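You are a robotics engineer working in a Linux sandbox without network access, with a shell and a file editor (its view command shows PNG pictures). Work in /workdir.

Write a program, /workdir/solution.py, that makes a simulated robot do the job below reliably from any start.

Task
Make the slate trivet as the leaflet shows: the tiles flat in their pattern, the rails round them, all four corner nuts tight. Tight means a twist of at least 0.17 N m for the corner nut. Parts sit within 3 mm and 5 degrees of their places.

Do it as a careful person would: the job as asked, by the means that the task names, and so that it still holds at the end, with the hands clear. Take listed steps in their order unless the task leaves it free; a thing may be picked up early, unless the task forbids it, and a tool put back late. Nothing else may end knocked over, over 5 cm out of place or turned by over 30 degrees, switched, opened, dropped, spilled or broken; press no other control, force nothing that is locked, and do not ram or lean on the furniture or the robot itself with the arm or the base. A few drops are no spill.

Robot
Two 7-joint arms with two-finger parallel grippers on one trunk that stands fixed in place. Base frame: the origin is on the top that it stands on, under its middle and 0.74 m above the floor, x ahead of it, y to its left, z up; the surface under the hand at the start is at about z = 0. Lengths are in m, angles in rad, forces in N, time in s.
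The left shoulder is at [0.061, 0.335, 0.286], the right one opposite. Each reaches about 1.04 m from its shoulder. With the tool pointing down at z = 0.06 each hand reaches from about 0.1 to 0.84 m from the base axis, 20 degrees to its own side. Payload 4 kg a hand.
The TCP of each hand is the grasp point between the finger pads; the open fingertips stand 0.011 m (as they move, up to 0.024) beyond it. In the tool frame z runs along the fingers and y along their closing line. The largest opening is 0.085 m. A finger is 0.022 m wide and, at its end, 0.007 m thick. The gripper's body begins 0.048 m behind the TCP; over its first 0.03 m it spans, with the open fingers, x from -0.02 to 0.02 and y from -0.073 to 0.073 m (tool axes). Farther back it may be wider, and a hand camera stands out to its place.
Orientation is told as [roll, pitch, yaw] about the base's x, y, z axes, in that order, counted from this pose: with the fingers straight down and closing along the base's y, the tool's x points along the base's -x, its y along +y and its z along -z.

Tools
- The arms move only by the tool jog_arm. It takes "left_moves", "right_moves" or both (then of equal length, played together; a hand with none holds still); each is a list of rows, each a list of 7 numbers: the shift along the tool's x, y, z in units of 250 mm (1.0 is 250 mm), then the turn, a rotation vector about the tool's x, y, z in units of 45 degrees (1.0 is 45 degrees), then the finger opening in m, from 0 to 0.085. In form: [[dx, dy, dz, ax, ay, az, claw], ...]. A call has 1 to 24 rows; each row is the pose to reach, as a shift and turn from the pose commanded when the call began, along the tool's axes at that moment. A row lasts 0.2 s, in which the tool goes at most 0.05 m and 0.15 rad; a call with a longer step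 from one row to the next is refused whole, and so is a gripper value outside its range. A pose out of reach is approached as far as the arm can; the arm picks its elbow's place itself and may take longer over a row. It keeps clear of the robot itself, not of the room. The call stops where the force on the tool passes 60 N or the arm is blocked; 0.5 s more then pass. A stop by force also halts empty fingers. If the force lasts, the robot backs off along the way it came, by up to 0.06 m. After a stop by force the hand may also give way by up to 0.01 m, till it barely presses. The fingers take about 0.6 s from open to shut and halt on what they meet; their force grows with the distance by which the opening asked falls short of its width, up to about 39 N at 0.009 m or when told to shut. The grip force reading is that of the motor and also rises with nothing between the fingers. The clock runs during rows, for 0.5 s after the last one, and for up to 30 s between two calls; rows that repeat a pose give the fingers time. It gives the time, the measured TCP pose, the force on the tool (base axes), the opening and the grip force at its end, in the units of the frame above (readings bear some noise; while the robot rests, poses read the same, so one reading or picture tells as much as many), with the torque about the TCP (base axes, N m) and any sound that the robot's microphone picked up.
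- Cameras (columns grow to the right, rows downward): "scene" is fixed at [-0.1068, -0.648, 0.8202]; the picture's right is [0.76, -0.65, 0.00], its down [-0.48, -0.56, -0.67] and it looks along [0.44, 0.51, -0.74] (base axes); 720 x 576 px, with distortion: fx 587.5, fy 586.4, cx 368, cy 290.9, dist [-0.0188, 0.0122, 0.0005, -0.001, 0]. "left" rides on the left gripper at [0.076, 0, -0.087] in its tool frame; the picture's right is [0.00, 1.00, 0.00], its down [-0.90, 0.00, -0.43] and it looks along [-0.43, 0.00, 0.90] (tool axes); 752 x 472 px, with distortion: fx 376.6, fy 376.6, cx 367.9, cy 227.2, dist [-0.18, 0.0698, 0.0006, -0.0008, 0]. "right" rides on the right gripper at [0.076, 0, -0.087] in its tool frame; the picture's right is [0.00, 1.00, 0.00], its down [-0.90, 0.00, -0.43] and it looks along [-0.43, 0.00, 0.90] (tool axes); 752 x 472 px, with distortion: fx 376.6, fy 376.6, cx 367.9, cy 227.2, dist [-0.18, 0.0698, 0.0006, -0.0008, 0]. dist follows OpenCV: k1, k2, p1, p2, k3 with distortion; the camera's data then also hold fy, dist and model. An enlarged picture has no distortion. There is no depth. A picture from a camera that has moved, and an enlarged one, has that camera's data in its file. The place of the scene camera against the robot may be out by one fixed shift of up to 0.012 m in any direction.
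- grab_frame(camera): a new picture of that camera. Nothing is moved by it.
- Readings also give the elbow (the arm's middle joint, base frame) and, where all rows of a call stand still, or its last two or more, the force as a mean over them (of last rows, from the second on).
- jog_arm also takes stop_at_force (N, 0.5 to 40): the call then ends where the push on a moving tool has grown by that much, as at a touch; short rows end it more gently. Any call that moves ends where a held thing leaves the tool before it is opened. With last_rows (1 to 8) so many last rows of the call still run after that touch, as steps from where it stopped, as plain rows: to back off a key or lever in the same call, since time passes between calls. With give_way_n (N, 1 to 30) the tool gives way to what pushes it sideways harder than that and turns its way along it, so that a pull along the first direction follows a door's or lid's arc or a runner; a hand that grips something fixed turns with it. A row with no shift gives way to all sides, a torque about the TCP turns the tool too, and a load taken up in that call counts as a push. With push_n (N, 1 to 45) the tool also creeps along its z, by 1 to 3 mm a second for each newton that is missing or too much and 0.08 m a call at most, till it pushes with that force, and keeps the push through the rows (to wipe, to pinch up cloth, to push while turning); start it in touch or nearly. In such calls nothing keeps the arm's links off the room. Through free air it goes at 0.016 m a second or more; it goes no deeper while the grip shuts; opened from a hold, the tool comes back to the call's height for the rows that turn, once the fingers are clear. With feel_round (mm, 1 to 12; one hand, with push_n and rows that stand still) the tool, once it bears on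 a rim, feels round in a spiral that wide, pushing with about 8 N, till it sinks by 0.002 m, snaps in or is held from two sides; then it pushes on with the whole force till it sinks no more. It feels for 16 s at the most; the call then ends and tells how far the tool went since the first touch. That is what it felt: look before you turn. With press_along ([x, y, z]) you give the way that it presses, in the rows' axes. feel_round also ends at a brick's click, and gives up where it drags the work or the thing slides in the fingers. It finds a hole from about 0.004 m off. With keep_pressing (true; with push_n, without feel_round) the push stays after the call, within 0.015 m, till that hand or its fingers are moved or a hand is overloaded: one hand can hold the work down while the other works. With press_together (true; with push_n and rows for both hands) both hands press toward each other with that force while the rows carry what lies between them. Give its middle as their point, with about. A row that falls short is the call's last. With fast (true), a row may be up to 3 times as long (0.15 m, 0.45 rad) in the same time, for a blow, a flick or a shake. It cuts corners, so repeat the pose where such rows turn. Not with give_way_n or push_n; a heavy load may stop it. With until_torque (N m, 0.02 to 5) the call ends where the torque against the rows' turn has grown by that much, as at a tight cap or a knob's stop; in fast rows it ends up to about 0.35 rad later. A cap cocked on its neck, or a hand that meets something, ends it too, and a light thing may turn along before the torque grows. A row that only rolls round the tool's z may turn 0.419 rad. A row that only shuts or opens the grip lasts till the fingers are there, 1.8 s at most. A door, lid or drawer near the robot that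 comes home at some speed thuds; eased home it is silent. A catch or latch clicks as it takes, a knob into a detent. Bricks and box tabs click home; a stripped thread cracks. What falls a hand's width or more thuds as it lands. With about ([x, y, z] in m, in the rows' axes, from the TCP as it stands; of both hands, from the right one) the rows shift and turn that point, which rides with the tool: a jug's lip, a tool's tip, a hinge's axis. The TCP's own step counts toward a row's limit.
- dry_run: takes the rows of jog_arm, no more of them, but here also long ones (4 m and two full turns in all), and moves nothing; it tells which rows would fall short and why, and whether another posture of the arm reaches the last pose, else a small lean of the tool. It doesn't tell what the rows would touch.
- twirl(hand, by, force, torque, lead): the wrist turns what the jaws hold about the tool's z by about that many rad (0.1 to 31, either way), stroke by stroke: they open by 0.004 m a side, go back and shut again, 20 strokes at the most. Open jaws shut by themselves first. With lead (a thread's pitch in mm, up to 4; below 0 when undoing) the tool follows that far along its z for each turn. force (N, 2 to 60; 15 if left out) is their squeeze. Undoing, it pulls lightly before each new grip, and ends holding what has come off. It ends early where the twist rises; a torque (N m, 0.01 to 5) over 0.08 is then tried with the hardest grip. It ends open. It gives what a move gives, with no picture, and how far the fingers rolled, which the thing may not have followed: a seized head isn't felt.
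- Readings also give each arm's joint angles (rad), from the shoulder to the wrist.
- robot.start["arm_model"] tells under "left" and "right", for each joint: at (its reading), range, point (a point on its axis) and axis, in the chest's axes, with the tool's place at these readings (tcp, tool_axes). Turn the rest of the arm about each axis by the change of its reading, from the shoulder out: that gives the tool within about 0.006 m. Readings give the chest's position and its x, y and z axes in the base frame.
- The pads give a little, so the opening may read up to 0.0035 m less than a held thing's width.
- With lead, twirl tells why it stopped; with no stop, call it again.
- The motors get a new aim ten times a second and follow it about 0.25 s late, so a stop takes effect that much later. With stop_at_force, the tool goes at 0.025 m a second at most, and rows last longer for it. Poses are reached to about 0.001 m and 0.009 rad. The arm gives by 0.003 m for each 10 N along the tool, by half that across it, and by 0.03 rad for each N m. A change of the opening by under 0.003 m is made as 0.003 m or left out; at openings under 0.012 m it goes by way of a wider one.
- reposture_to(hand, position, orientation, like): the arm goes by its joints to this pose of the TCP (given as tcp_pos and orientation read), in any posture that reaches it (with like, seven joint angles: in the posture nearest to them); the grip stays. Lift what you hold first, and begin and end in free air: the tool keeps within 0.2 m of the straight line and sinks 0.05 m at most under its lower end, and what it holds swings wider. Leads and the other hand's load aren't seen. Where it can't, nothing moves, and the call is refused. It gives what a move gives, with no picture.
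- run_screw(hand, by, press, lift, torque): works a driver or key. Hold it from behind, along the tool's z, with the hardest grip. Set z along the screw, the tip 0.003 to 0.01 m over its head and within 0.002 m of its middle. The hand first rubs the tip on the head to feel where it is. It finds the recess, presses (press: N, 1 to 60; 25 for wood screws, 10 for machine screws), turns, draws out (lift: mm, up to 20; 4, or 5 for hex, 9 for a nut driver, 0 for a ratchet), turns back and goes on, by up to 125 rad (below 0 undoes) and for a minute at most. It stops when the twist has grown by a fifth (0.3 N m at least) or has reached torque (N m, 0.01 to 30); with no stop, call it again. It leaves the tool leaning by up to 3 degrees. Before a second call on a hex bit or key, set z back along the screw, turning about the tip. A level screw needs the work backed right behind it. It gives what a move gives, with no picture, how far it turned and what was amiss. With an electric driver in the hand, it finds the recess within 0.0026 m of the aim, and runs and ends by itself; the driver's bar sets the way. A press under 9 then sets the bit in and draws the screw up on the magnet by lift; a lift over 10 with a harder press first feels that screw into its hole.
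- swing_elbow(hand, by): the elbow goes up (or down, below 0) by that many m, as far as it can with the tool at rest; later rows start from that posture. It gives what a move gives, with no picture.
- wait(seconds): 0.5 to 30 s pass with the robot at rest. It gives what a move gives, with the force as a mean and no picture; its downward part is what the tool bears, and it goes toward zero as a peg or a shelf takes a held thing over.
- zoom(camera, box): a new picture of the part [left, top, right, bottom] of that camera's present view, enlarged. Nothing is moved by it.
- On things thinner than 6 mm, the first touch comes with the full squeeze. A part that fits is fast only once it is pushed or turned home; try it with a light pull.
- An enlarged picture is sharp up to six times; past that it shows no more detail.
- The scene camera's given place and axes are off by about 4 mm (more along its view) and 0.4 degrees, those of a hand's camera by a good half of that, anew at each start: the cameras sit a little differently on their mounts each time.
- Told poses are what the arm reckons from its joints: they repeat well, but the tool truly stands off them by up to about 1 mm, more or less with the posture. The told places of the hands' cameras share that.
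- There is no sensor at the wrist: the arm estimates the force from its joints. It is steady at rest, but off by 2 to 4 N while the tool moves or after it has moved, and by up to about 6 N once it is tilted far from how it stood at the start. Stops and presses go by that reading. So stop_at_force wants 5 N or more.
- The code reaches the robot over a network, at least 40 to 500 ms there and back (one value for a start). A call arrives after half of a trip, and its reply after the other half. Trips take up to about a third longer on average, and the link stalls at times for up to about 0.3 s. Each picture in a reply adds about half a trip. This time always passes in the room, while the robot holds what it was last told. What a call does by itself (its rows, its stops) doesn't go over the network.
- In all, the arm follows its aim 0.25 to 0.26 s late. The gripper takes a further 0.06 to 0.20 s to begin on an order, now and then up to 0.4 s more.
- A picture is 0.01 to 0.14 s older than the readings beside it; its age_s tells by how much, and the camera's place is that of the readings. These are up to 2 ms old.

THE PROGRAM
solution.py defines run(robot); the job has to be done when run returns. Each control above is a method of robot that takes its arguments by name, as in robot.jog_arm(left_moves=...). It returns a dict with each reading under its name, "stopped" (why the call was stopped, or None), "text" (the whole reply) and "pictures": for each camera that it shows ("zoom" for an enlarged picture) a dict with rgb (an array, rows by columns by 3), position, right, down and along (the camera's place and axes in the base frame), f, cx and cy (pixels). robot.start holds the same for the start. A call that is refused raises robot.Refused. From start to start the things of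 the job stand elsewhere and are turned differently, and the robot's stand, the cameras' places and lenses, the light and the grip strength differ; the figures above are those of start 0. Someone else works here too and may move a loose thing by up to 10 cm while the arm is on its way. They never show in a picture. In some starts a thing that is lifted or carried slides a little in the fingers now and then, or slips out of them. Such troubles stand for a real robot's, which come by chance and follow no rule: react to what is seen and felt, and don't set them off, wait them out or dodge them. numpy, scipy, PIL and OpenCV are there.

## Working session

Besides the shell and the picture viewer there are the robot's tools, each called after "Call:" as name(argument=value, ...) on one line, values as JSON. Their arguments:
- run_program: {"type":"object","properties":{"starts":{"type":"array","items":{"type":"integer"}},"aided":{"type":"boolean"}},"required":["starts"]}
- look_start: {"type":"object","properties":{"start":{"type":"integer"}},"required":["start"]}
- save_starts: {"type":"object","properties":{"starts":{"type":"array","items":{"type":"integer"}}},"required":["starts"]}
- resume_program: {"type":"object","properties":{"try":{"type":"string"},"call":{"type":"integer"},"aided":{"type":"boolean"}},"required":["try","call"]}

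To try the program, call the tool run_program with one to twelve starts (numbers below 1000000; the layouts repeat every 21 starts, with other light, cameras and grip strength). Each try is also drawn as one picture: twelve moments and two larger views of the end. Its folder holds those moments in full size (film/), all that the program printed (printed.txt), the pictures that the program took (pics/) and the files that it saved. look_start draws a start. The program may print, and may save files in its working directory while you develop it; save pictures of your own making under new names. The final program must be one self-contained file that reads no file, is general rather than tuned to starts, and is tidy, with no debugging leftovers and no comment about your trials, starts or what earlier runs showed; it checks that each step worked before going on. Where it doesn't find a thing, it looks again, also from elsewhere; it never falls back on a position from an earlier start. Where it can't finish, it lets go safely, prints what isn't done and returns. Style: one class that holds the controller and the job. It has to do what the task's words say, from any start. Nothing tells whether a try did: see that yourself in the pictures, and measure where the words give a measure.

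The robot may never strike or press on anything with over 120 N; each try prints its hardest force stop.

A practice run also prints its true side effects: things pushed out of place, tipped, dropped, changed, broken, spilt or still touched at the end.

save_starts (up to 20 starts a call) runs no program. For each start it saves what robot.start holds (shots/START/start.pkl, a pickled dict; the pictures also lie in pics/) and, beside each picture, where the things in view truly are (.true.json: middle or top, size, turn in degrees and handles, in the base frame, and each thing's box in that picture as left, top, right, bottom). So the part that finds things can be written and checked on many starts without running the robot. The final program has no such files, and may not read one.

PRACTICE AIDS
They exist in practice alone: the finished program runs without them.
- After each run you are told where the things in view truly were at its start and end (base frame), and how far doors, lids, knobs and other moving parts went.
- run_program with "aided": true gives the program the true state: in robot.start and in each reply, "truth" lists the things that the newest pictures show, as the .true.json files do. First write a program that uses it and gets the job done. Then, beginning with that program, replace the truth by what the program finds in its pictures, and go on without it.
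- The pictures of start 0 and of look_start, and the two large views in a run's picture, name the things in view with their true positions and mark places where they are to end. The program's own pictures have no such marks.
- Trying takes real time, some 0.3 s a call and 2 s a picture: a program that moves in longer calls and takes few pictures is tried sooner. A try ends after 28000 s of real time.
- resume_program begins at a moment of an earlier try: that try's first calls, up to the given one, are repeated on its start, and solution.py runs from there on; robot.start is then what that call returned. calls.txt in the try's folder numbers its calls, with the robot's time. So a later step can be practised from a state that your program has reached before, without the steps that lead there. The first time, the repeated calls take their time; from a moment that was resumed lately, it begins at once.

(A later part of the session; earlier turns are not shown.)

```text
  465.0 s  [314] black tile laid, 0.8 mm and 0.0 degrees off
  504.6 s  [344] black tile laid, 0.4 mm and 0.2 degrees off
  530.4 s  [362] grey tile laid, 1.0 mm and 0.0 degrees off
  562.1 s  [386] grey tile laid, 0.7 mm and 0.2 degrees off
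  588.2 s  [409] short rail laid, 0.3 mm and 0.3 degrees off
  620.3 s  [430] short rail laid, 1.1 mm and 0.5 degrees off
  636.6 s  [447] nut laid, 0.1 mm and 0.0 degrees off
  843.8 s  [485] nut tight
  861.0 s  [498] nut laid, 0.4 mm and 0.0 degrees off
 1065.3 s  [536] nut tight
 1101.2 s  [561] nut laid, 0.3 mm and 0.0 degrees off
 1304.8 s  [599] nut tight
 1354.6 s  [629] nut laid, 0.4 mm and 0.0 degrees off
 1555.5 s  [667] nut tight
 1559.6 s  [670] the trivet is finished

start 38: the program ran to its end; ended at 1862 s after 713 calls; force stops 0; side effects: none; picture: runs/031_start38/film.png
truly, at the start (base frame, m): trivet board middle [0.427, 0.008, 0.025], turned -93.0 degrees; long rail middle [0.16, 0.025, 0.008], turned 81.0 degrees; short rail middle [0.42, 0.198, 0.008], turned -2.0 degrees; long rail middle [0.277, 0.054, 0.008], turned -91.0 degrees; short rail middle [0.434, -0.22, 0.008], turned -2.0 degrees; orange square tile middle [0.693, 0.22, 0.006], turned 88.0 degrees; orange square tile middle [0.31, -0.306, 0.006], turned 175.0 degrees; green square tile middle [0.486, -0.395, 0.006], turned 164.0 degrees; green square tile middle [0.493, 0.273, 0.006], turned -80.0 degrees; beige corner tile middle [0.622, 0.465, 0.006], turned 90.0 degrees; beige corner tile middle [0.282, -0.443, 0.006], turned 129.0 degrees; beige corner tile middle [0.44, -0.3, 0.006], turned 131.0 degrees; beige corner tile middle [0.48, 0.372, 0.006], turned -121.0 degrees; black end tile middle [0.249, -0.198, 0.006], turned -125.0 degrees; grey end tile middle [0.274, 0.256, 0.006], turned -83.0 degrees; grey end tile middle [0.586, 0.228, 0.006], turned 55.0 degrees
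truly, at the end (base frame, m): trivet board middle [0.427, 0.008, 0.025], turned -93.0 degrees; long rail middle [0.51, 0.004, 0.028], turned 87.0 degrees; short rail middle [0.433, 0.133, 0.028], turned -3.0 degrees; long rail middle [0.344, 0.012, 0.028], turned -93.0 degrees; short rail middle [0.421, -0.117, 0.028], turned -3.0 degrees; orange square tile middle [0.462, 0.006, 0.026], turned 42.0 degrees; orange square tile middle [0.392, 0.009, 0.026], turned -138.0 degrees; green square tile middle [0.425, -0.027, 0.026], turned 131.0 degrees; green square tile middle [0.429, 0.043, 0.026], turned -138.0 degrees; beige corner tile middle [0.463, -0.03, 0.026], turned 87.0 degrees; beige corner tile middle [0.388, -0.027, 0.026], turned -3.0 degrees; beige corner tile middle [0.392, 0.047, 0.026], turned -93.0 degrees; beige corner tile middle [0.466, 0.044, 0.026], turned 177.0 degrees; black end tile middle [0.396, 0.1, 0.026], turned -93.0 degrees; grey end tile middle [0.466, 0.096, 0.026], turned -93.0 degrees; grey end tile middle [0.388, -0.08, 0.026], turned -93.0 degrees
  121.5 s  [51] long rail laid, 0.6 mm and 0.0 degrees off
  154.9 s  [69] long rail laid, 1.4 mm and 0.3 degrees off
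  194.4 s  [95] orange tile laid, 0.4 mm and 0.4 degrees off
  235.3 s  [120] orange tile laid, 1.0 mm and 0.6 degrees off
  267.8 s  [143] green tile laid, 0.7 mm and 0.3 degrees off
  315.8 s  [176] green tile laid, 0.4 mm and 0.0 degrees off
  349.0 s  [199] beige tile laid, 0.1 mm and 0.3 degrees off
  385.0 s  [219] beige tile laid, 0.4 mm and 0.2 degrees off
  396.6 s  [225] the fingers did not close on the beige tile as they should
  444.8 s  [256] beige tile laid, 1.0 mm and 0.1 degrees off
  481.9 s  [277] beige tile laid, 0.4 mm and 0.1 degrees off
  527.6 s  [305] black tile laid, 0.6 mm and 0.2 degrees off
  559.0 s  [324] black tile laid, 0.7 mm and 0.6 degrees off
  607.9 s  [351] grey tile laid, 0.3 mm and 0.0 degrees off
  613.7 s  [353] the left hand has no clear way
  618.5 s  [355] the right hand has no clear way
  623.1 s  [357] the right hand has no clear way
  628.8 s  [359] the right hand has no clear way
  644.8 s  [364] the grey tile isn't where it was
  699.8 s  [395] grey tile laid, 0.5 mm and 0.3 degrees off
  751.5 s  [424] short rail laid, 0.4 mm and 0.3 degrees off
  782.9 s  [446] short rail laid, 1.1 mm and 0.0 degrees off
  808.2 s  [462] nut laid, 0.0 mm and 0.0 degrees off
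 1045.2 s  [505] nut tight
 1083.9 s  [530] nut laid, 0.8 mm and 0.0 degrees off
 1300.7 s  [570] nut tight
 1344.5 s  [596] nut laid, 0.5 mm and 0.0 degrees off
 1581.3 s  [640] nut tight
 1638.1 s  [670] nut laid, 0.9 mm and 0.0 degrees off
 1853.2 s  [709] nut tight
 1862.1 s  [713] the trivet is finished

start 40: the program ran to its end; ended at 1583 s after 661 calls; force stops 0; side effects: none; picture: runs/031_start40/film.png
truly, at the start (base frame, m): trivet board middle [0.421, 0.105, 0.025], turned -90.0 degrees; long rail middle [0.224, 0.126, 0.008], turned -86.0 degrees; short rail middle [0.425, 0.286, 0.008], turned -1.0 degrees; long rail middle [0.292, 0.112, 0.008], turned -91.0 degrees; short rail middle [0.515, -0.393, 0.008], turned -25.0 degrees; orange square tile middle [0.446, 0.47, 0.006], turned -13.0 degrees; orange square tile middle [0.27, -0.157, 0.006], turned -3.0 degrees; green square tile middle [0.353, -0.109, 0.006], turned -68.0 degrees; green square tile middle [0.279, 0.349, 0.006], turned -2.0 degrees; beige corner tile middle [0.361, 0.381, 0.006], turned 79.0 degrees; beige corner tile middle [0.416, -0.259, 0.006], turned 28.0 degrees; beige corner tile middle [0.48, -0.159, 0.006], turned 168.0 degrees; beige corner tile middle [0.475, 0.575, 0.006], turned 18.0 degrees; black end tile middle [0.186, -0.148, 0.006], turned 101.0 degrees; grey end tile middle [0.16, 0.311, 0.006], turned -98.0 degrees; grey end tile middle [0.589, 0.463, 0.006], turned 30.0 degrees
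truly, at the end (base frame, m): trivet board middle [0.421, 0.105, 0.025], turned -90.0 degrees; long rail middle [0.505, 0.105, 0.028], turned -90.0 degrees; short rail middle [0.422, 0.23, 0.028], turned 0.0 degrees; long rail middle [0.338, 0.105, 0.028], turned -90.0 degrees; short rail middle [0.421, -0.02, 0.028], turned 0.0 degrees; orange square tile middle [0.456, 0.105, 0.026], turned -135.0 degrees; orange square tile middle [0.386, 0.105, 0.026], turned 45.0 degrees; green square tile middle [0.421, 0.071, 0.026], turned -45.0 degrees; green square tile middle [0.421, 0.14, 0.026], turned -45.0 degrees; beige corner tile middle [0.459, 0.068, 0.026], turned 90.0 degrees; beige corner tile middle [0.384, 0.068, 0.026], turned 0.0 degrees; beige corner tile middle [0.459, 0.143, 0.026], turned 180.0 degrees; beige corner tile middle [0.384, 0.141, 0.026], turned -91.0 degrees; black end tile middle [0.386, 0.196, 0.026], turned 90.0 degrees; grey end tile middle [0.386, 0.015, 0.026], turned -90.0 degrees; grey end tile middle [0.457, 0.195, 0.026], turned 90.0 degrees
  132.0 s  [61] long rail laid, 0.9 mm and 0.2 degrees off
  160.1 s  [83] long rail laid, 2.0 mm and 0.1 degrees off
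  182.3 s  [102] orange tile laid, 0.3 mm and 0.5 degrees off
  214.2 s  [125] orange tile laid, 0.6 mm and 0.0 degrees off
  241.8 s  [148] green tile laid, 1.0 mm and 0.2 degrees off
  269.7 s  [172] green tile laid, 0.4 mm and 0.1 degrees off
  301.2 s  [198] beige tile laid, 0.7 mm and 0.0 degrees off
  329.3 s  [222] beige tile laid, 0.2 mm and 0.4 degrees off
  358.9 s  [248] beige tile laid, 0.9 mm and 0.2 degrees off
  384.8 s  [268] beige tile laid, 1.1 mm and 0.2 degrees off
  419.8 s  [294] black tile laid, 0.8 mm and 0.0 degrees off
  456.1 s  [320] black tile laid, 0.6 mm and 0.1 degrees off
  485.2 s  [342] grey tile laid, 0.1 mm and 0.2 degrees off
  544.9 s  [377] grey tile laid, 0.5 mm and 0.3 degrees off
  572.2 s  [400] short rail laid, 0.8 mm and 0.0 degrees off
  602.4 s  [420] short rail laid, 0.6 mm and 0.4 degrees off
  622.7 s  [439] nut laid, 0.5 mm and 0.0 degrees off
  829.3 s  [479] nut tight
  853.7 s  [499] nut laid, 0.3 mm and 0.0 degrees off
 1114.8 s  [545] nut tight
 1138.1 s  [560] nut laid, 0.5 mm and 0.0 degrees off
 1345.9 s  [599] nut tight
 1370.7 s  [618] nut laid, 0.1 mm and 0.0 degrees off
 1578.5 s  [658] nut tight
 1582.5 s  [661] the trivet is finished

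start 48: the program ran to its end; ended at 1452 s after 620 calls; force stops 0; side effects: none; picture: runs/031_start48/film.png
truly, at the start (base frame, m): trivet board middle [0.447, 0.022, 0.025], turned -91.0 degrees; long rail middle [0.193, 0.029, 0.008], turned -99.0 degrees; short rail middle [0.412, 0.221, 0.008], turned 14.0 degrees; long rail middle [0.297, 0.012, 0.008], turned -92.0 degrees; short rail middle [0.449, -0.179, 0.008], turned -16.0 degrees; orange square tile middle [0.547, 0.435, 0.006], turned -114.0 degrees; orange square tile middle [0.169, -0.283, 0.006], turned 92.0 degrees; green square tile middle [0.413, -0.339, 0.006], turned -45.0 degrees; green square tile middle [0.267, 0.235, 0.006], turned -169.0 degrees; beige corner tile middle [0.564, 0.297, 0.006], turned -161.0 degrees; beige corner tile middle [0.274, -0.24, 0.006], turned 175.0 degrees; beige corner tile middle [0.659, -0.292, 0.006], turned 68.0 degrees; beige corner tile middle [0.33, 0.5, 0.006], turned -31.0 degrees; black end tile middle [0.162, -0.191, 0.006], turned -41.0 degrees; grey end tile middle [0.177, 0.23, 0.006], turned 20.0 degrees; grey end tile middle [0.348, 0.374, 0.006], turned -85.0 degrees
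truly, at the end (base frame, m): trivet board middle [0.447, 0.022, 0.025], turned -91.0 degrees; long rail middle [0.531, 0.019, 0.028], turned -91.0 degrees; short rail middle [0.45, 0.147, 0.028], turned -1.0 degrees; long rail middle [0.365, 0.024, 0.028], turned -91.0 degrees; short rail middle [0.446, -0.104, 0.028], turned -1.0 degrees; orange square tile middle [0.483, 0.021, 0.026], turned -136.0 degrees; orange square tile middle [0.413, 0.023, 0.026], turned 44.0 degrees; green square tile middle [0.447, -0.013, 0.026], turned 44.0 degrees; green square tile middle [0.449, 0.058, 0.026], turned 134.0 degrees; beige corner tile middle [0.486, 0.059, 0.026], turned 179.0 degrees; beige corner tile middle [0.484, -0.016, 0.026], turned 89.0 degrees; beige corner tile middle [0.41, -0.014, 0.026], turned -1.0 degrees; beige corner tile middle [0.411, 0.06, 0.026], turned -91.0 degrees; black end tile middle [0.414, 0.112, 0.026], turned -91.0 degrees; grey end tile middle [0.411, -0.067, 0.026], turned 89.0 degrees; grey end tile middle [0.484, 0.111, 0.026], turned -91.0 degrees
  110.3 s  [54] long rail laid, 0.4 mm and 0.0 degrees off
  138.2 s  [78] long rail laid, 1.3 mm and 0.1 degrees off
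  165.4 s  [100] orange tile laid, 0.0 mm and 0.0 degrees off
  198.0 s  [126] orange tile laid, 0.5 mm and 0.4 degrees off
  232.1 s  [154] green tile laid, 0.5 mm and 0.1 degrees off
  268.3 s  [184] green tile laid, 1.1 mm and 0.0 degrees off
  292.5 s  [205] beige tile laid, 0.5 mm and 0.3 degrees off
  320.2 s  [226] beige tile laid, 0.2 mm and 0.1 degrees off
  351.6 s  [248] beige tile laid, 0.6 mm and 0.3 degrees off
  377.8 s  [267] beige tile laid, 1.1 mm and 0.2 degrees off
  414.6 s  [295] black tile laid, 0.2 mm and 0.0 degrees off
  443.9 s  [314] black tile laid, 0.5 mm and 0.0 degrees off
  471.6 s  [333] grey tile laid, 0.2 mm and 0.2 degrees off
  501.5 s  [352] grey tile laid, 1.2 mm and 0.2 degrees off
  528.6 s  [376] short rail laid, 1.2 mm and 0.3 degrees off
  549.8 s  [395] short rail laid, 1.1 mm and 0.1 degrees off
  564.3 s  [408] nut laid, 0.2 mm and 0.0 degrees off
  771.3 s  [448] nut tight
  794.2 s  [467] nut laid, 0.3 mm and 0.0 degrees off
  998.4 s  [505] nut tight
 1017.9 s  [524] nut laid, 0.4 mm and 0.0 degrees off
 1220.6 s  [562] nut tight
 1241.0 s  [576] nut laid, 0.1 mm and 0.0 degrees off
 1446.0 s  [616] nut tight
 1451.9 s  [620] the trivet is finished

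start 53: the program ran to its end; ended at 1728 s after 708 calls; force stops 0; side effects: none; picture: runs/031_start53/film.png
truly, at the start (base frame, m): trivet board middle [0.436, -0.131, 0.025], turned -42.0 degrees; long rail middle [0.244, -0.32, 0.008], turned -46.0 degrees; short rail middle [0.316, 0.0, 0.008], turned 45.0 degrees; long rail middle [0.346, -0.241, 0.008], turned -47.0 degrees; short rail middle [0.583, -0.261, 0.008], turned 35.0 degrees; orange square tile middle [0.008, -0.111, 0.006], turned -10.0 degrees; orange square tile middle [0.569, -0.456, 0.006], turned 170.0 degrees; green square tile middle [0.466, -0.466, 0.006], turned -59.0 degrees; green square tile middle [0.138, 0.185, 0.006], turned -101.0 degrees; beige corner tile middle [0.26, 0.088, 0.006], turned -69.0 degrees; beige corner tile middle [0.659, -0.566, 0.006], turned 87.0 degrees; beige corner tile middle [0.649, -0.34, 0.006], turned 31.0 degrees; beige corner tile middle [0.297, 0.317, 0.006], turned -16.0 degrees; black end tile middle [0.435, -0.568, 0.006], turned 129.0 degrees; grey end tile middle [0.151, -0.049, 0.006], turned 43.0 degrees; grey end tile middle [0.43, 0.245, 0.006], turned -118.0 degrees
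truly, at the end (base frame, m): trivet board middle [0.435, -0.131, 0.025], turned -42.0 degrees; long rail middle [0.492, -0.069, 0.028], turned -42.0 degrees; short rail middle [0.343, -0.047, 0.028], turned 48.0 degrees; long rail middle [0.379, -0.194, 0.028], turned -42.0 degrees; short rail middle [0.528, -0.215, 0.028], turned 48.0 degrees; orange square tile middle [0.459, -0.105, 0.026], turned 3.0 degrees; orange square tile middle [0.412, -0.156, 0.026], turned -87.0 degrees; green square tile middle [0.461, -0.155, 0.026], turned 3.0 degrees; green square tile middle [0.411, -0.108, 0.026], turned -87.0 degrees; beige corner tile middle [0.383, -0.134, 0.026], turned -42.0 degrees; beige corner tile middle [0.488, -0.128, 0.026], turned 138.0 degrees; beige corner tile middle [0.439, -0.183, 0.026], turned 48.0 degrees; beige corner tile middle [0.433, -0.079, 0.026], turned -132.0 degrees; black end tile middle [0.345, -0.098, 0.026], turned -42.0 degrees; grey end tile middle [0.392, -0.045, 0.026], turned 138.0 degrees; grey end tile middle [0.479, -0.217, 0.026], turned 138.0 degrees
  114.4 s  [37] the right hand has no clear way
  162.8 s  [67] long rail laid, 1.9 mm and 0.2 degrees off
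  188.6 s  [85] long rail laid, 0.7 mm and 0.1 degrees off
  208.6 s  [100] orange tile laid, 0.5 mm and 0.0 degrees off
  239.8 s  [122] orange tile laid, 0.4 mm and 0.4 degrees off
  268.7 s  [145] green tile laid, 0.2 mm and 0.4 degrees off
  302.2 s  [169] green tile laid, 0.8 mm and 0.0 degrees off
  327.2 s  [188] beige tile laid, 0.4 mm and 0.1 degrees off
  362.2 s  [213] beige tile laid, 0.4 mm and 0.1 degrees off
  394.6 s  [239] beige tile laid, 0.8 mm and 0.2 degrees off
  453.2 s  [269] beige tile laid, 0.6 mm and 0.1 degrees off
  503.5 s  [300] black tile laid, 1.4 mm and 0.3 degrees off
  563.0 s  [340] black tile laid, 0.1 mm and 0.0 degrees off
  605.6 s  [361] grey tile laid, 0.8 mm and 0.1 degrees off
  635.6 s  [380] grey tile laid, 0.5 mm and 0.0 degrees off
  659.9 s  [399] short rail laid, 0.5 mm and 0.1 degrees off
  686.6 s  [421] short rail laid, 1.2 mm and 0.2 degrees off
  707.6 s  [437] nut laid, 0.5 mm and 0.0 degrees off
  916.5 s  [475] nut tight
  940.0 s  [496] nut laid, 0.6 mm and 0.0 degrees off
 1146.8 s  [534] nut tight
 1170.9 s  [548] nut laid, 0.4 mm and 0.0 degrees off
 1379.3 s  [586] nut tight
 1414.1 s  [606] the nut slipped out of the right hand
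 1441.8 s  [618] the fingers did not close on the nut as they should
 1447.2 s  [622] the nut isn't where it was
 1516.0 s  [666] nut laid, 0.5 mm and 0.0 degrees off
 1720.7 s  [704] nut tight
 1728.4 s  [708] the trivet is finished

start 60: the program ran to its end; ended at 1515 s after 648 calls; force stops 0; side effects: none; picture: runs/031_start60/film.png
truly, at the start (base frame, m): trivet board middle [0.496, -0.135, 0.025], turned -41.0 degrees; long rail middle [0.304, -0.265, 0.008], turned -46.0 degrees; short rail middle [0.259, 0.004, 0.008], turned -45.0 degrees; long rail middle [0.223, -0.312, 0.008], turned 149.0 degrees; short rail middle [0.834, -0.179, 0.008], turned 148.0 degrees; orange square tile middle [0.17, -0.103, 0.006], turned -36.0 degrees; orange square tile middle [0.521, -0.528, 0.006], turned -62.0 degrees; green square tile middle [0.822, -0.467, 0.006], turned 170.0 degrees; green square tile middle [0.276, -0.132, 0.006], turned 146.0 degrees; beige corner tile middle [0.349, 0.05, 0.006], turned 116.0 degrees; beige corner tile middle [0.729, -0.509, 0.006], turned -34.0 degrees; beige corner tile middle [0.579, -0.339, 0.006], turned -155.0 degrees; beige corner tile middle [0.128, 0.153, 0.006], turned 30.0 degrees; black end tile middle [0.525, -0.404, 0.006], turned -121.0 degrees; grey end tile middle [0.067, -0.163, 0.006], turned -2.0 degrees; grey end tile middle [0.266, 0.174, 0.006], turned -32.0 degrees
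truly, at the end (base frame, m): trivet board middle [0.496, -0.136, 0.025], turned -42.0 degrees; long rail middle [0.44, -0.199, 0.028], turned -42.0 degrees; short rail middle [0.403, -0.053, 0.028], turned -132.0 degrees; long rail middle [0.551, -0.073, 0.028], turned 138.0 degrees; short rail middle [0.589, -0.219, 0.028], turned -132.0 degrees; orange square tile middle [0.519, -0.111, 0.026], turned -87.0 degrees; orange square tile middle [0.473, -0.162, 0.026], turned 3.0 degrees; green square tile middle [0.522, -0.159, 0.026], turned -177.0 degrees; green square tile middle [0.469, -0.113, 0.026], turned 93.0 degrees; beige corner tile middle [0.549, -0.132, 0.026], turned 138.0 degrees; beige corner tile middle [0.443, -0.139, 0.026], turned -42.0 degrees; beige corner tile middle [0.493, -0.082, 0.026], turned -132.0 degrees; beige corner tile middle [0.499, -0.188, 0.026], turned 48.0 degrees; black end tile middle [0.587, -0.169, 0.026], turned -42.0 degrees; grey end tile middle [0.54, -0.221, 0.026], turned -42.0 degrees; grey end tile middle [0.451, -0.05, 0.026], turned -41.0 degrees
  109.3 s  [56] long rail laid, 1.0 mm and 0.1 degrees off
  138.3 s  [80] long rail laid, 0.8 mm and 0.1 degrees off
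  158.3 s  [96] orange tile laid, 0.5 mm and 0.2 degrees off
  184.7 s  [119] orange tile laid, 1.1 mm and 0.4 degrees off
  211.8 s  [143] green tile laid, 1.0 mm and 0.1 degrees off
  238.6 s  [163] green tile laid, 0.2 mm and 0.3 degrees off
  262.6 s  [183] beige tile laid, 0.8 mm and 0.2 degrees off
  288.8 s  [206] beige tile laid, 0.4 mm and 0.3 degrees off
  317.8 s  [230] beige tile laid, 0.3 mm and 0.2 degrees off
  352.3 s  [254] beige tile laid, 0.4 mm and 0.1 degrees off
  386.1 s  [280] black tile laid, 0.5 mm and 0.4 degrees off
  417.0 s  [302] black tile laid, 0.5 mm and 0.1 degrees off
  446.3 s  [321] grey tile laid, 0.7 mm and 0.2 degrees off
  498.4 s  [350] grey tile laid, 0.5 mm and 0.2 degrees off
  529.9 s  [371] short rail laid, 0.1 mm and 0.1 degrees off
  576.0 s  [407] short rail laid, 0.4 mm and 0.1 degrees off
  594.5 s  [426] nut laid, 0.5 mm and 0.0 degrees off
  800.4 s  [464] nut tight
  819.5 s  [481] nut laid, 0.5 mm and 0.0 degrees off
 1039.3 s  [521] nut tight
 1058.7 s  [538] nut laid, 0.2 mm and 0.0 degrees off
 1261.6 s  [576] nut tight
 1302.7 s  [606] nut laid, 0.6 mm and 0.0 degrees off
 1507.4 s  [644] nut tight
 1514.6 s  [648] the trivet is finished

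start 62: the program ran to its end; ended at 1623 s after 682 calls; force stops 0; side effects: none; picture: runs/031_start62/film.png
truly, at the start (base frame, m): trivet board middle [0.435, -0.117, 0.025], turned -50.0 degrees; long rail middle [0.224, -0.247, 0.008], turned 134.0 degrees; short rail middle [0.3, 0.018, 0.008], turned 41.0 degrees; long rail middle [0.332, -0.221, 0.008], turned -42.0 degrees; short rail middle [0.546, -0.273, 0.008], turned 41.0 degrees; orange square tile middle [0.203, 0.024, 0.006], turned -62.0 degrees; orange square tile middle [0.328, -0.419, 0.006], turned 32.0 degrees; green square tile middle [0.48, -0.592, 0.006], turned -170.0 degrees; green square tile middle [0.101, -0.219, 0.006], turned -85.0 degrees; beige corner tile middle [0.314, 0.204, 0.006], turned -39.0 degrees; beige corner tile middle [0.83, -0.137, 0.006], turned 32.0 degrees; beige corner tile middle [0.606, -0.371, 0.006], turned 3.0 degrees; beige corner tile middle [0.133, 0.144, 0.006], turned -33.0 degrees; black end tile middle [0.707, -0.53, 0.006], turned 61.0 degrees; grey end tile middle [0.13, -0.066, 0.006], turned -171.0 degrees; grey end tile middle [0.083, 0.037, 0.006], turned 46.0 degrees
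truly, at the end (base frame, m): trivet board middle [0.435, -0.117, 0.025], turned -50.0 degrees; long rail middle [0.499, -0.063, 0.028], turned 130.0 degrees; short rail middle [0.354, -0.021, 0.028], turned 40.0 degrees; long rail middle [0.371, -0.171, 0.028], turned -50.0 degrees; short rail middle [0.516, -0.212, 0.028], turned 40.0 degrees; orange square tile middle [0.461, -0.095, 0.026], turned -95.0 degrees; orange square tile middle [0.408, -0.138, 0.026], turned 85.0 degrees; green square tile middle [0.458, -0.144, 0.026], turned 176.0 degrees; green square tile middle [0.412, -0.09, 0.026], turned -95.0 degrees; beige corner tile middle [0.382, -0.113, 0.026], turned -50.0 degrees; beige corner tile middle [0.489, -0.121, 0.026], turned 130.0 degrees; beige corner tile middle [0.431, -0.169, 0.026], turned 40.0 degrees; beige corner tile middle [0.439, -0.064, 0.026], turned -140.0 degrees; black end tile middle [0.52, -0.163, 0.026], turned 130.0 degrees; grey end tile middle [0.404, -0.025, 0.026], turned -50.0 degrees; grey end tile middle [0.466, -0.208, 0.026], turned -50.0 degrees
  107.7 s  [48] long rail laid, 0.6 mm and 0.3 degrees off
  117.0 s  [54] the long rail slipped out of the right hand
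  156.6 s  [82] long rail laid, 0.9 mm and 0.0 degrees off
  178.2 s  [98] orange tile laid, 0.8 mm and 0.0 degrees off
  207.0 s  [122] orange tile laid, 1.0 mm and 0.3 degrees off
  239.3 s  [148] green tile laid, 0.6 mm and 0.2 degrees off
  272.2 s  [169] green tile laid, 0.6 mm and 0.1 degrees off
  302.9 s  [194] beige tile laid, 1.2 mm and 0.2 degrees off
  339.6 s  [221] beige tile laid, 0.8 mm and 0.1 degrees off
  371.3 s  [240] beige tile laid, 0.8 mm and 0.3 degrees off
  408.4 s  [265] beige tile laid, 1.1 mm and 0.5 degrees off
  442.9 s  [288] black tile laid, 1.2 mm and 0.0 degrees off
  482.0 s  [316] black tile laid, 0.3 mm and 0.2 degrees off
  518.0 s  [340] grey tile laid, 0.4 mm and 0.1 degrees off
  571.9 s  [371] grey tile laid, 0.8 mm and 0.0 degrees off
  603.0 s  [393] short rail laid, 0.9 mm and 0.1 degrees off
  624.6 s  [412] short rail laid, 1.1 mm and 0.2 degrees off
  639.1 s  [425] nut laid, 0.5 mm and 0.0 degrees off
  847.9 s  [463] nut tight
  868.4 s  [478] nut laid, 0.4 mm and 0.0 degrees off
 1077.8 s  [518] nut tight
 1088.5 s  [524] the nut slipped out of the right hand
 1161.2 s  [572] nut laid, 0.3 mm and 0.0 degrees off
 1371.1 s  [614] nut tight
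 1405.4 s  [640] nut laid, 0.2 mm and 0.0 degrees off
 1614.2 s  [678] nut tight
 1623.0 s  [682] the trivet is finished

start 47: the program ran to its end; ended at 2161 s after 946 calls; force stops 0; side effects: none; picture: runs/031_start47/film.png
truly, at the start (base frame, m): trivet board middle [0.49, -0.049, 0.025], turned 174.0 degrees; long rail middle [0.541, 0.229, 0.008], turned -8.0 degrees; short rail middle [0.999, -0.02, 0.008], turned 97.0 degrees; long rail middle [0.577, 0.139, 0.008], turned -5.0 degrees; short rail middle [0.273, -0.06, 0.008], turned -80.0 degrees; orange square tile middle [0.931, -0.168, 0.006], turned -172.0 degrees; orange square tile middle [0.155, -0.097, 0.006], turned 174.0 degrees; green square tile middle [0.286, 0.23, 0.006], turned 118.0 degrees; green square tile middle [0.699, 0.051, 0.006], turned 174.0 degrees; beige corner tile middle [0.695, -0.115, 0.006], turned -113.0 degrees; beige corner tile middle [0.152, 0.07, 0.006], turned 18.0 degrees; beige corner tile middle [0.038, 0.108, 0.006], turned 42.0 degrees; beige corner tile middle [0.768, 0.309, 0.006], turned 10.0 degrees; black end tile middle [0.25, 0.142, 0.006], turned -137.0 degrees; grey end tile middle [0.772, 0.097, 0.006], turned -163.0 degrees; grey end tile middle [0.836, -0.061, 0.006], turned -32.0 degrees
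truly, at the end (base frame, m): trivet board middle [0.49, -0.049, 0.025], turned 174.0 degrees; long rail middle [0.482, -0.132, 0.028], turned -6.0 degrees; short rail middle [0.614, -0.063, 0.028], turned 84.0 degrees; long rail middle [0.498, 0.034, 0.028], turned -6.0 degrees; short rail middle [0.366, -0.036, 0.028], turned -96.0 degrees; orange square tile middle [0.486, -0.084, 0.026], turned -141.0 degrees; orange square tile middle [0.493, -0.016, 0.026], turned 129.0 degrees; green square tile middle [0.525, -0.053, 0.026], turned 39.0 degrees; green square tile middle [0.455, -0.046, 0.026], turned 129.0 degrees; beige corner tile middle [0.53, -0.016, 0.026], turned 174.0 degrees; beige corner tile middle [0.449, -0.083, 0.026], turned -6.0 degrees; beige corner tile middle [0.523, -0.089, 0.026], turned 84.0 degrees; beige corner tile middle [0.456, -0.008, 0.026], turned -96.0 degrees; black end tile middle [0.396, -0.076, 0.026], turned 174.0 degrees; grey end tile middle [0.575, -0.093, 0.026], turned 174.0 degrees; grey end tile middle [0.404, -0.005, 0.026], turned -6.0 degrees
  151.4 s  [62] long rail laid, 1.1 mm and 0.1 degrees off
  184.8 s  [87] the long rail isn't where it was
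  201.0 s  [97] long rail laid, 1.6 mm and 0.1 degrees off
  245.4 s  [134] orange tile laid, 0.9 mm and 0.1 degrees off
  303.2 s  [166] orange tile laid, 0.5 mm and 0.2 degrees off
  313.8 s  [172] the green tile slipped out of the left hand
  350.8 s  [204] green tile laid, 0.7 mm and 0.0 degrees off
  386.7 s  [232] green tile laid, 0.3 mm and 0.8 degrees off
  398.7 s  [238] the beige tile slipped out of the left hand
  433.6 s  [262] beige tile laid, 1.0 mm and 0.6 degrees off
  487.9 s  [299] beige tile laid, 1.6 mm and 0.3 degrees off
  521.9 s  [326] beige tile laid, 0.8 mm and 0.2 degrees off
  565.1 s  [347] the beige tile slipped out of the left hand
  603.3 s  [374] beige tile laid, 1.2 mm and 0.1 degrees off
  641.4 s  [401] black tile laid, 0.3 mm and 0.2 degrees off
  692.1 s  [429] black tile laid, 0.8 mm and 0.5 degrees off
  729.1 s  [451] grey tile laid, 1.1 mm and 0.1 degrees off
  757.8 s  [469] grey tile laid, 0.4 mm and 0.0 degrees off
  788.9 s  [494] short rail laid, 0.5 mm and 0.4 degrees off
  924.1 s  [575] the short rail stopped 6 mm above its place
  926.3 s  [577] the end tiles may be in the short rail's way
  948.9 s  [592] black tile laid, 0.8 mm and 0.0 degrees off
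  958.1 s  [599] grey tile laid, 1.0 mm and 0.0 degrees off
  989.4 s  [620] short rail laid, 1.6 mm and 0.3 degrees off
  998.6 s  [626] the nut slipped out of the left hand
 1036.5 s  [638] the upturned nut isn't where it was
 1099.9 s  [663] nut laid, 0.7 mm and 0.0 degrees off
 1309.3 s  [701] nut tight
 1321.0 s  [707] the nut slipped out of the left hand
 1375.3 s  [744] nut laid, 0.6 mm and 0.0 degrees off
 1585.2 s  [784] nut tight
 1600.1 s  [790] the nut slipped out of the left hand
 1667.6 s  [827] nut laid, 0.8 mm and 0.0 degrees off
 1882.2 s  [868] nut tight
 1919.2 s  [887] nut laid, 1.0 mm and 0.0 degrees off
 2146.8 s  [935] nut tight
 2149.3 s  [937] the black tile needs a closer look
 2152.2 s  [939] black tile laid, 1.6 mm and 0.1 degrees off
 2154.2 s  [941] the black tile needs a closer look
 2156.7 s  [943] black tile laid, 1.1 mm and 0.1 degrees off
 2160.8 s  [946] the trivet is finished
```

```bash
cd /workdir; head -32 runs/031_start33/printed.txt; python tmp/rp.py 31_33 644 730 | cut -c1-165
```

```text
  150.3 s  [60] long rail laid, 1.7 mm and 0.0 degrees off
  182.2 s  [85] long rail laid, 0.7 mm and 0.3 degrees off
  202.1 s  [100] orange tile laid, 0.4 mm and 0.1 degrees off
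  239.3 s  [127] orange tile laid, 1.4 mm and 0.2 degrees off
  266.9 s  [148] green tile laid, 0.2 mm and 0.1 degrees off
  299.6 s  [167] green tile laid, 1.0 mm and 0.2 degrees off
  325.9 s  [186] beige tile laid, 0.3 mm and 0.0 degrees off
  357.7 s  [207] beige tile laid, 0.5 mm and 0.0 degrees off
  390.0 s  [229] beige tile laid, 0.8 mm and 0.4 degrees off
  422.5 s  [250] beige tile laid, 1.0 mm and 0.3 degrees off
  453.2 s  [269] black tile laid, 1.1 mm and 0.0 degrees off
  493.2 s  [295] black tile laid, 0.5 mm and 0.4 degrees off
  526.4 s  [319] grey tile laid, 0.8 mm and 0.0 degrees off
  561.0 s  [343] grey tile laid, 0.4 mm and 0.0 degrees off
  586.2 s  [360] the short rail stopped 16 mm above its place
  606.1 s  [381] the short rail stopped 17 mm above its place
  608.6 s  [383] the end tiles may be in the short rail's way
  635.3 s  [403] black tile laid, 0.1 mm and 0.3 degrees off
  643.3 s  [410] grey tile laid, 0.4 mm and 0.1 degrees off
  647.8 s  [412] the black tile needs a closer look
  651.0 s  [414] black tile laid, 1.1 mm and 0.0 degrees off
  653.6 s  [416] the black tile needs a closer look
  656.8 s  [418] black tile laid, 1.2 mm and 0.1 degrees off
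  678.4 s  [435] the short rail stopped 17 mm above its place
  686.7 s  [443] the short rail stopped 17 mm above its place
  689.0 s  [445] the end tiles may be in the short rail's way
  709.0 s  [460] black tile laid, 0.2 mm and 0.5 degrees off
  717.4 s  [467] grey tile laid, 0.5 mm and 0.2 degrees off
  737.9 s  [480] the short rail stopped 3 mm above its place
  767.0 s  [505] short rail laid, 1.9 mm and 0.4 degrees off
  802.9 s  [528] short rail laid, 0.5 mm and 0.4 degrees off
  833.6 s  [548] nut laid, 1.1 mm and 0.0 degrees off
644 1288.9 grab r 0  [485.8 -265.4 101.8 | 0.00 0.00 -90.01] op 0.0343 gf 0 F [-0.1 -1.1  0.3] Tz -0.23  ['701_right.png']
645 1294.3 jog_ r 16  [126.7 59.1 74.4 | -0.23 57.47 0.00] op 0.0145 gf 0 F [-1.1 -3.5  1.4] Tz -0.45  
646 1294.3 grab r 0  [126.7 59.1 74.4 | -0.23 57.47 0.00] op 0.0145 gf 0 F [-1.1 -3.5  1.4] Tz -0.45  ['704_right.png']
647 1299.4 jog_ r 4  [68.9 61.2 46.2 | -0.34 57.47 -0.00] op 0.0145 gf 0 F [-1.7 -3.7  2. ] Tz -0.44  
648 1301.1 jog_ r 4 {'stop_at_force': 6} [69.4 61.4 36.1 | -0.23 57.41 0.00] op 0.0145 gf 0 F [-2.3 -3.   2.9] Tz -0.43 stopped in row 4 (right hand): the force on t
649 1304.7 jog_ r 14  [165.6 53.5 34.6 | -0.23 57.41 -0.06] op 0.0145 gf 0 F [-1.5 -2.6  0.3] Tz -0.52  
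650 1306.1 jog_ r 3  [224.0 52.8 75.0 | 0.00 57.30 0.00] op 0.0145 gf 0 F [-2.2 -2.7  0.3] Tz -0.31  
651 1306.1 grab r 0  [224.0 52.8 75.0 | 0.00 57.30 0.00] op 0.0145 gf 0 F [-2.2 -2.7  0.3] Tz -0.31  ['709_right.png']
652 1309.2 jog_ r 5  [132.9 60.3 62.3 | 0.52 65.78 0.63] op 0.0145 gf 0 F [-1.5 -3.   2.1] Tz -0.46  
653 1309.2 grab r 0  [132.9 60.3 62.3 | 0.52 65.78 0.63] op 0.0145 gf 0 F [-1.5 -3.   2.1] Tz -0.46  ['711_right.png']
654 1314.9 jog_ r 4  [69.6 61.2 44.1 | 0.40 65.72 1.09] op 0.0145 gf 0 F [-1.8 -3.1  0.8] Tz -0.37  
655 1316.7 jog_ r 5 {'stop_at_force': 6} [69.8 61.1 33.8 | 0.40 65.78 1.09] op 0.0145 gf 0 F [-0.9 -3.5  2.2] Tz -0.49 stopped in row 5 (right hand): the force on th
656 1320.7 jog_ r 16  [189.3 60.6 32.1 | 0.40 65.72 1.09] op 0.0145 gf 0 F [-2.4 -4.   0.5] Tz -0.51  
657 1321.6 jog_ r 1  [190.5 61.7 32.2 | 0.40 65.72 1.09] op 0.0145 gf 0 F [-2.5 -3.7  0.3] Tz -0.43  
658 1322.6 jog_ r 1  [189.6 60.8 32.0 | 0.40 65.72 1.09] op 0.0145 gf 0 F [-2.3 -4.  -0.1] Tz -0.48  
659 1324.7 jog_ r 3  [252.4 61.6 61.9 | 0.00 66.12 0.57] op 0.0145 gf 0 F [-1.9 -3.3  1.3] Tz -0.45  
660 1324.7 grab r 0  [252.4 61.6 61.9 | 0.00 66.12 0.57] op 0.0145 gf 0 F [-1.9 -3.3  1.3] Tz -0.45  ['718_right.png']
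661 1328.7 jog_ r 6  [126.9 83.5 63.1 | -0.11 66.12 15.58] op 0.0145 gf 0 F [-2.2 -2.8  0.6] Tz -0.36  
662 1328.7 grab r 0  [126.9 83.5 63.1 | -0.11 66.12 15.58] op 0.0145 gf 0 F [-2.2 -2.8  0.6] Tz -0.36  ['720_right.png']
663 1333.6 jog_ r 4  [63.4 67.0 44.6 | -0.11 66.29 15.70] op 0.0145 gf 0 F [-2.1 -3.1  1.3] Tz -0.41  
664 1335.3 jog_ r 5 {'stop_at_force': 6} [64.1 67.2 33.7 | -0.23 66.18 15.58] op 0.0145 gf 0 F [-2.6 -2.1  2.2] Tz -0.31 stopped in row 5 (right hand): the force on 
665 1339.3 jog_ r 16  [184.4 66.5 31.9 | -0.11 66.18 15.58] op 0.0145 gf 0 F [-2.7 -3.2  1.8] Tz -0.37  
666 1340.3 jog_ r 1  [184.5 67.5 33.0 | -0.11 66.12 15.58] op 0.0145 gf 0 F [-2.5 -3.3  1.7] Tz -0.45  
667 1341.7 jog_ r 3  [245.5 83.7 63.4 | 0.11 66.00 15.81] op 0.0145 gf 0 F [-2.9 -3.7  0.8] Tz -0.42  
668 1341.7 grab r 0  [245.5 83.7 63.4 | 0.11 66.00 15.81] op 0.0145 gf 0 F [-2.9 -3.7  0.8] Tz -0.42  ['726_right.png']
669 1348.7 jog_ r 24  [35.9 -191.7 147.9 | -29.51 -31.00 -74.08] op 0.0145 gf 0 F [-1.1  0.4  1.7] Tz 0.03  
670 1350.3 jog_ r 4  [36.4 -197.8 92.2 | 0.52 -40.22 -104.34] op 0.0145 gf 0 F [-1.6  0.   0.9] Tz 0.16  
671 1350.3 grab r 0  [36.4 -197.8 92.2 | 0.52 -40.22 -104.34] op 0.0145 gf 0 F [-1.6  0.   0.9] Tz 0.16  ['729_right.png']
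672 1354.7 jog_ r 4  [27.2 -241.6 49.0 | -0.06 -40.11 -119.23] op 0.0145 gf 0 F [-1.4 -1.1  0.9] Tz 0.03  
673 1356.3 jog_ r 4 {'stop_at_force': 6} [27.3 -241.8 39.9 | -0.06 -39.94 -119.12] op 0.0145 gf 0 F [-2.  -1.9  1.9] Tz -0.08 stopped in row 4 (right hand): the forc
674 1361.4 jog_ r 21  [131.6 -121.2 38.3 | -0.11 -39.88 -119.23] op 0.0145 gf 0 F [-0.8 -1.3  1.2] Tz -0.17  
675 1362.4 jog_ r 1  [131.4 -121.3 38.4 | -0.11 -39.88 -119.12] op 0.0145 gf 0 F [-0.8 -1.4  1.2] Tz -0.17  
676 1363.9 jog_ r 3  [152.6 -82.2 93.4 | -0.11 -39.76 -119.23] op 0.0145 gf 0 F [-0.2 -1.9  0.6] Tz -0.26  
677 1363.9 grab r 0  [152.6 -82.2 93.4 | -0.11 -39.76 -119.23] op 0.0145 gf 0 F [-0.2 -1.9  0.6] Tz -0.26  ['736_right.png']
678 1365.8 wait r 0 {'seconds': 0.5} [152.6 -82.4 93.2 | -0.11 -39.88 -119.12] op 0.0145 gf 0 F [-0.2 -1.8  0.6] Tz -0.26  
679 1369.0 repo l 0  [429.8 559.1 277.2 | -0.17 0.00 -68.70] op 0.0852 gf 0 F [-0.9 -2.5  0.1] Tz -0.13  
680 1371.3 jog_ r 6  [145.9 -42.2 200.4 | 0.11 -0.06 -106.51] op 0.0848 gf 0 F [-0.1 -0.8  0.5] Tz -0.16  
681 1371.3 grab r 0  [145.9 -42.2 200.4 | 0.11 -0.06 -106.51] op 0.0848 gf 0 F [-0.1 -0.8  0.5] Tz -0.16  ['740_right.png']
682 1373.8 wait r 0 {'seconds': 0.5} [145.9 -42.0 200.2 | 0.11 -0.17 -106.51] op 0.0848 gf 0 F [-0.3 -1.3  0.7] Tz -0.12  
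683 1376.0 repo r 0  [237.0 26.8 172.2 | 0.00 -0.11 -100.10] op 0.0848 gf 0 F [-1.5  0.   0.2] Tz -0.18  
684 1377.6 jog_ r 3  [182.4 82.0 200.7 | 0.29 0.11 -106.68] op 0.0848 gf 0 F [-0.3 -2.3  0.8] Tz -0.05  
685 1377.6 grab r 0  [182.4 82.0 200.7 | 0.29 0.11 -106.68] op 0.0848 gf 0 F [-0.3 -2.3  0.8] Tz -0.05  ['744_right.png']
686 1383.9 jog_ r 10  [146.5 -43.0 200.1 | -0.34 0.00 -175.21] op 0.0848 gf 0 F [-0.6 -1.1 -0.1] Tz 0.08  
687 1383.9 grab r 0  [146.5 -43.0 200.1 | -0.34 0.00 -175.21] op 0.0848 gf 0 F [-0.6 -1.1 -0.1] Tz 0.08  ['746_right.png']
688 1387.9 jog_ r 4  [183.4 81.9 199.7 | 0.23 -0.23 -175.21] op 0.0848 gf 0 F [-1.4  0.2 -0.3] Tz -0.13  
689 1387.9 grab r 0  [183.4 81.9 199.7 | 0.23 -0.23 -175.21] op 0.0848 gf 0 F [-1.4  0.2 -0.3] Tz -0.13  ['748_right.png']
690 1392.3 jog_ r 13  [44.3 -203.6 93.1 | -0.29 -40.22 -114.99] op 0.0145 gf 0 F [-1.5 -2.5  0.6] Tz -0.02  
691 1392.3 grab r 0  [44.3 -203.6 93.1 | -0.29 -40.22 -114.99] op 0.0145 gf 0 F [-1.5 -2.5  0.6] Tz -0.02  ['750_right.png']
692 1396.5 jog_ r 3  [24.0 -243.1 49.8 | -0.29 -40.22 -115.11] op 0.0145 gf 0 F [-1.3 -1.2  0.8] Tz 0.11  
693 1398.1 jog_ r 5 {'stop_at_force': 6} [24.2 -242.7 39.5 | -0.29 -39.99 -115.11] op 0.0145 gf 0 F [-0.7 -1.2  1.4] Tz 0.02 stopped in row 4 (right hand): the force
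694 1403.2 jog_ r 21  [144.3 -138.8 38.2 | 0.00 -39.99 -115.11] op 0.0145 gf 0 F [-2.3 -1.3  0.3] Tz 0.00  
695 1404.7 jog_ r 3  [162.9 -98.2 93.5 | 0.00 -39.99 -115.11] op 0.0145 gf 0 F [-2.1 -1.7 -0.9] Tz -0.11  
696 1404.7 grab r 0  [162.9 -98.2 93.5 | 0.00 -39.99 -115.11] op 0.0145 gf 0 F [-2.1 -1.7 -0.9] Tz -0.11  ['755_right.png']
697 1408.3 jog_ r 2  [162.8 -98.4 139.7 | 0.00 -39.88 -115.11] op 0.0145 gf 0 F [-1.5 -1.8  0.2] Tz -0.16  
698 1411.0 repo r 0  [360.1 -9.1 226.2 | -0.23 -0.11 -134.70] op 0.0145 gf 0 F [-0.7 -0.7  0.3] Tz -0.04  
699 1412.3 wait r 0 {'seconds': 0.5} [359.3 -8.7 226.2 | -0.23 -0.11 -134.59] op 0.0145 gf 0 F [-0.6 -0.8  0.4] Tz -0.14  
700 1417.1 jog_ r 13  [33.7 -201.1 92.3 | 0.52 -40.22 -105.02] op 0.0145 gf 0 F [-1.  -1.1  0.9] Tz 0.00  
701 1417.1 grab r 0  [33.7 -201.1 92.3 | 0.52 -40.22 -105.02] op 0.0145 gf 0 F [-1.  -1.1  0.9] Tz 0.00  ['760_right.png']
702 1421.2 jog_ r 3  [23.8 -244.2 48.0 | 0.11 -40.39 -105.08] op 0.0145 gf 0 F [-0.9 -1.2  1.4] Tz 0.00  
703 1422.8 jog_ r 4 {'stop_at_force': 6} [23.8 -244.3 39.4 | 0.11 -40.22 -104.97] op 0.0145 gf 0 F [-0.1 -0.2  2.1] Tz -0.03 stopped in row 4 (right hand): the force
704 1428.0 jog_ r 21  [136.5 -132.9 38.3 | 0.11 -40.22 -105.08] op 0.0145 gf 0 F [-1.5 -1.8  0.7] Tz -0.10  
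705 1429.0 jog_ r 1  [135.9 -131.5 38.8 | 0.11 -40.22 -105.08] op 0.0145 gf 0 F [-1.5 -1.9  0.3] Tz -0.10  
706 1430.0 jog_ r 1  [135.2 -132.5 38.6 | 0.11 -40.11 -105.14] op 0.0145 gf 0 F [-1.5 -1.4  0.5] Tz -0.12  
707 1431.4 jog_ r 3  [147.7 -89.4 93.8 | 0.11 -40.11 -105.14] op 0.0145 gf 0 F [-0.6 -1.3  0.8] Tz -0.25  
708 1431.4 grab r 0  [147.7 -89.4 93.8 | 0.11 -40.11 -105.14] op 0.0145 gf 0 F [-0.6 -1.3  0.8] Tz -0.25  ['767_right.png']
709 1433.9 wait r 0 {'seconds': 0.5} [147.8 -89.5 93.5 | 0.11 -40.22 -105.08] op 0.0145 gf 0 F [-0.7 -1.6  0.9] Tz -0.24  
710 1437.2 jog_ r 11  [145.6 -42.3 200.1 | 0.00 -0.06 -175.44] op 0.0852 gf 0 F [-0.2 -1.5 -0.4] Tz -0.07  
711 1437.2 grab r 0  [145.6 -42.3 200.1 | 0.00 -0.06 -175.44] op 0.0852 gf 0 F [-0.2 -1.5 -0.4] Tz -0.07  ['771_right.png']
712 1442.1 jog_ r 4  [182.7 81.2 200.2 | 0.00 -0.06 -175.33] op 0.0852 gf 0 F [-1.7 -1.   0.6] Tz 0.02  
713 1442.1 grab r 0  [182.7 81.2 200.2 | 0.00 -0.06 -175.33] op 0.0852 gf 0 F [-1.7 -1.   0.6] Tz 0.02  ['773_right.png']
714 1451.0 jog_ r 8  [258.6 -94.1 413.8 | 0.00 -0.11 161.12] op 0.0852 gf 0 F [-0.5 -1.1  0.7] Tz -0.25  
715 1456.8 jog_ l 24  [290.2 174.9 150.2 | 41.31 6.82 121.87] op 0.0139 gf 0 F [ 0.7 -0.5  1.4] Tz -0.17  
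716 1460.6 jog_ l 15  [124.7 87.9 68.1 | -0.11 66.12 19.37] op 0.0139 gf 0 F [-1.8  0.2  2.4] Tz 0.06  
717 1460.6 grab l 0  [124.7 87.9 68.1 | -0.11 66.12 19.37] op 0.0139 gf 0 F [-1.8  0.2  2.4] Tz 0.06  ['777_left.png']
718 1463.5 jog_ l 3  [124.4 90.2 67.4 | -0.00 66.00 19.60] op 0.0139 gf 0 F [-0.8 -1.8  1.8] Tz -0.43  
719 1463.5 grab l 0  [124.4 90.2 67.4 | -0.00 66.00 19.60] op 0.0139 gf 0 F [-0.8 -1.8  1.8] Tz -0.43  ['779_left.png']
720 1466.8 jog_ l 4  [63.3 67.3 49.1 | 0.11 66.18 19.71] op 0.0139 gf 0 F [-3.8 -1.3  3.7] Tz -0.22  
721 1468.9 jog_ l 5 {'stop_at_force': 6} [63.0 67.5 33.5 | -0.00 66.00 19.60] op 0.0139 gf 0 F [-1.  -2.8  0.7] Tz -0.43 stopped in row 5 (left hand): the force on t
722 1469.9 jog_ l 1  [63.8 67.4 73.7 | -0.00 65.72 19.60] op 0.0139 gf 0 F [-1.8 -1.4 -0.6] Tz -0.28  
723 1469.9 grab l 0  [63.8 67.4 73.7 | -0.00 65.72 19.60] op 0.0139 gf 0 F [-1.8 -1.4 -0.6] Tz -0.28  ['783_left.png']
724 1471.6 wait r 0 {'seconds': 0.5} [258.6 -94.2 413.8 | 0.00 -0.11 161.12] op 0.0852 gf 0 F [-0.4 -1.1  0.8] Tz -0.25  
725 1472.6 jog_ l 1  [63.5 67.6 81.3 | 0.11 65.89 19.71] op 0.0139 gf 0 F [-1.4 -1.   0.8] Tz -0.27  
726 1477.4 jog_ l 19  [232.1 85.3 200.2 | 0.00 0.11 125.42] op 0.0852 gf 0 F [-0.4 -3.2  2.2] Tz -0.20  
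727 1477.4 grab l 0  [232.1 85.3 200.2 | 0.00 0.11 125.42] op 0.0852 gf 0 F [-0.4 -3.2  2.2] Tz -0.20  ['787_left.png']
728 1479.8 wait r 0 {'seconds': 0.5} [258.6 -94.2 413.8 | 0.00 -0.11 161.12] op 0.0852 gf 0 F [-0.4 -1.1  0.7] Tz -0.24  
729 1482.1 repo l 0  [312.0 141.9 171.3 | 0.23 0.00 125.08] op 0.0852 gf 0 F [-3.4 -2.2  2.5] Tz -0.08  
730 1483.9 jog_ l 3  [231.0 85.0 200.6 | -0.11 0.00 125.19] op 0.0852 gf 0 F [-0.2 -1.9  0.3] Tz -0.10  
```

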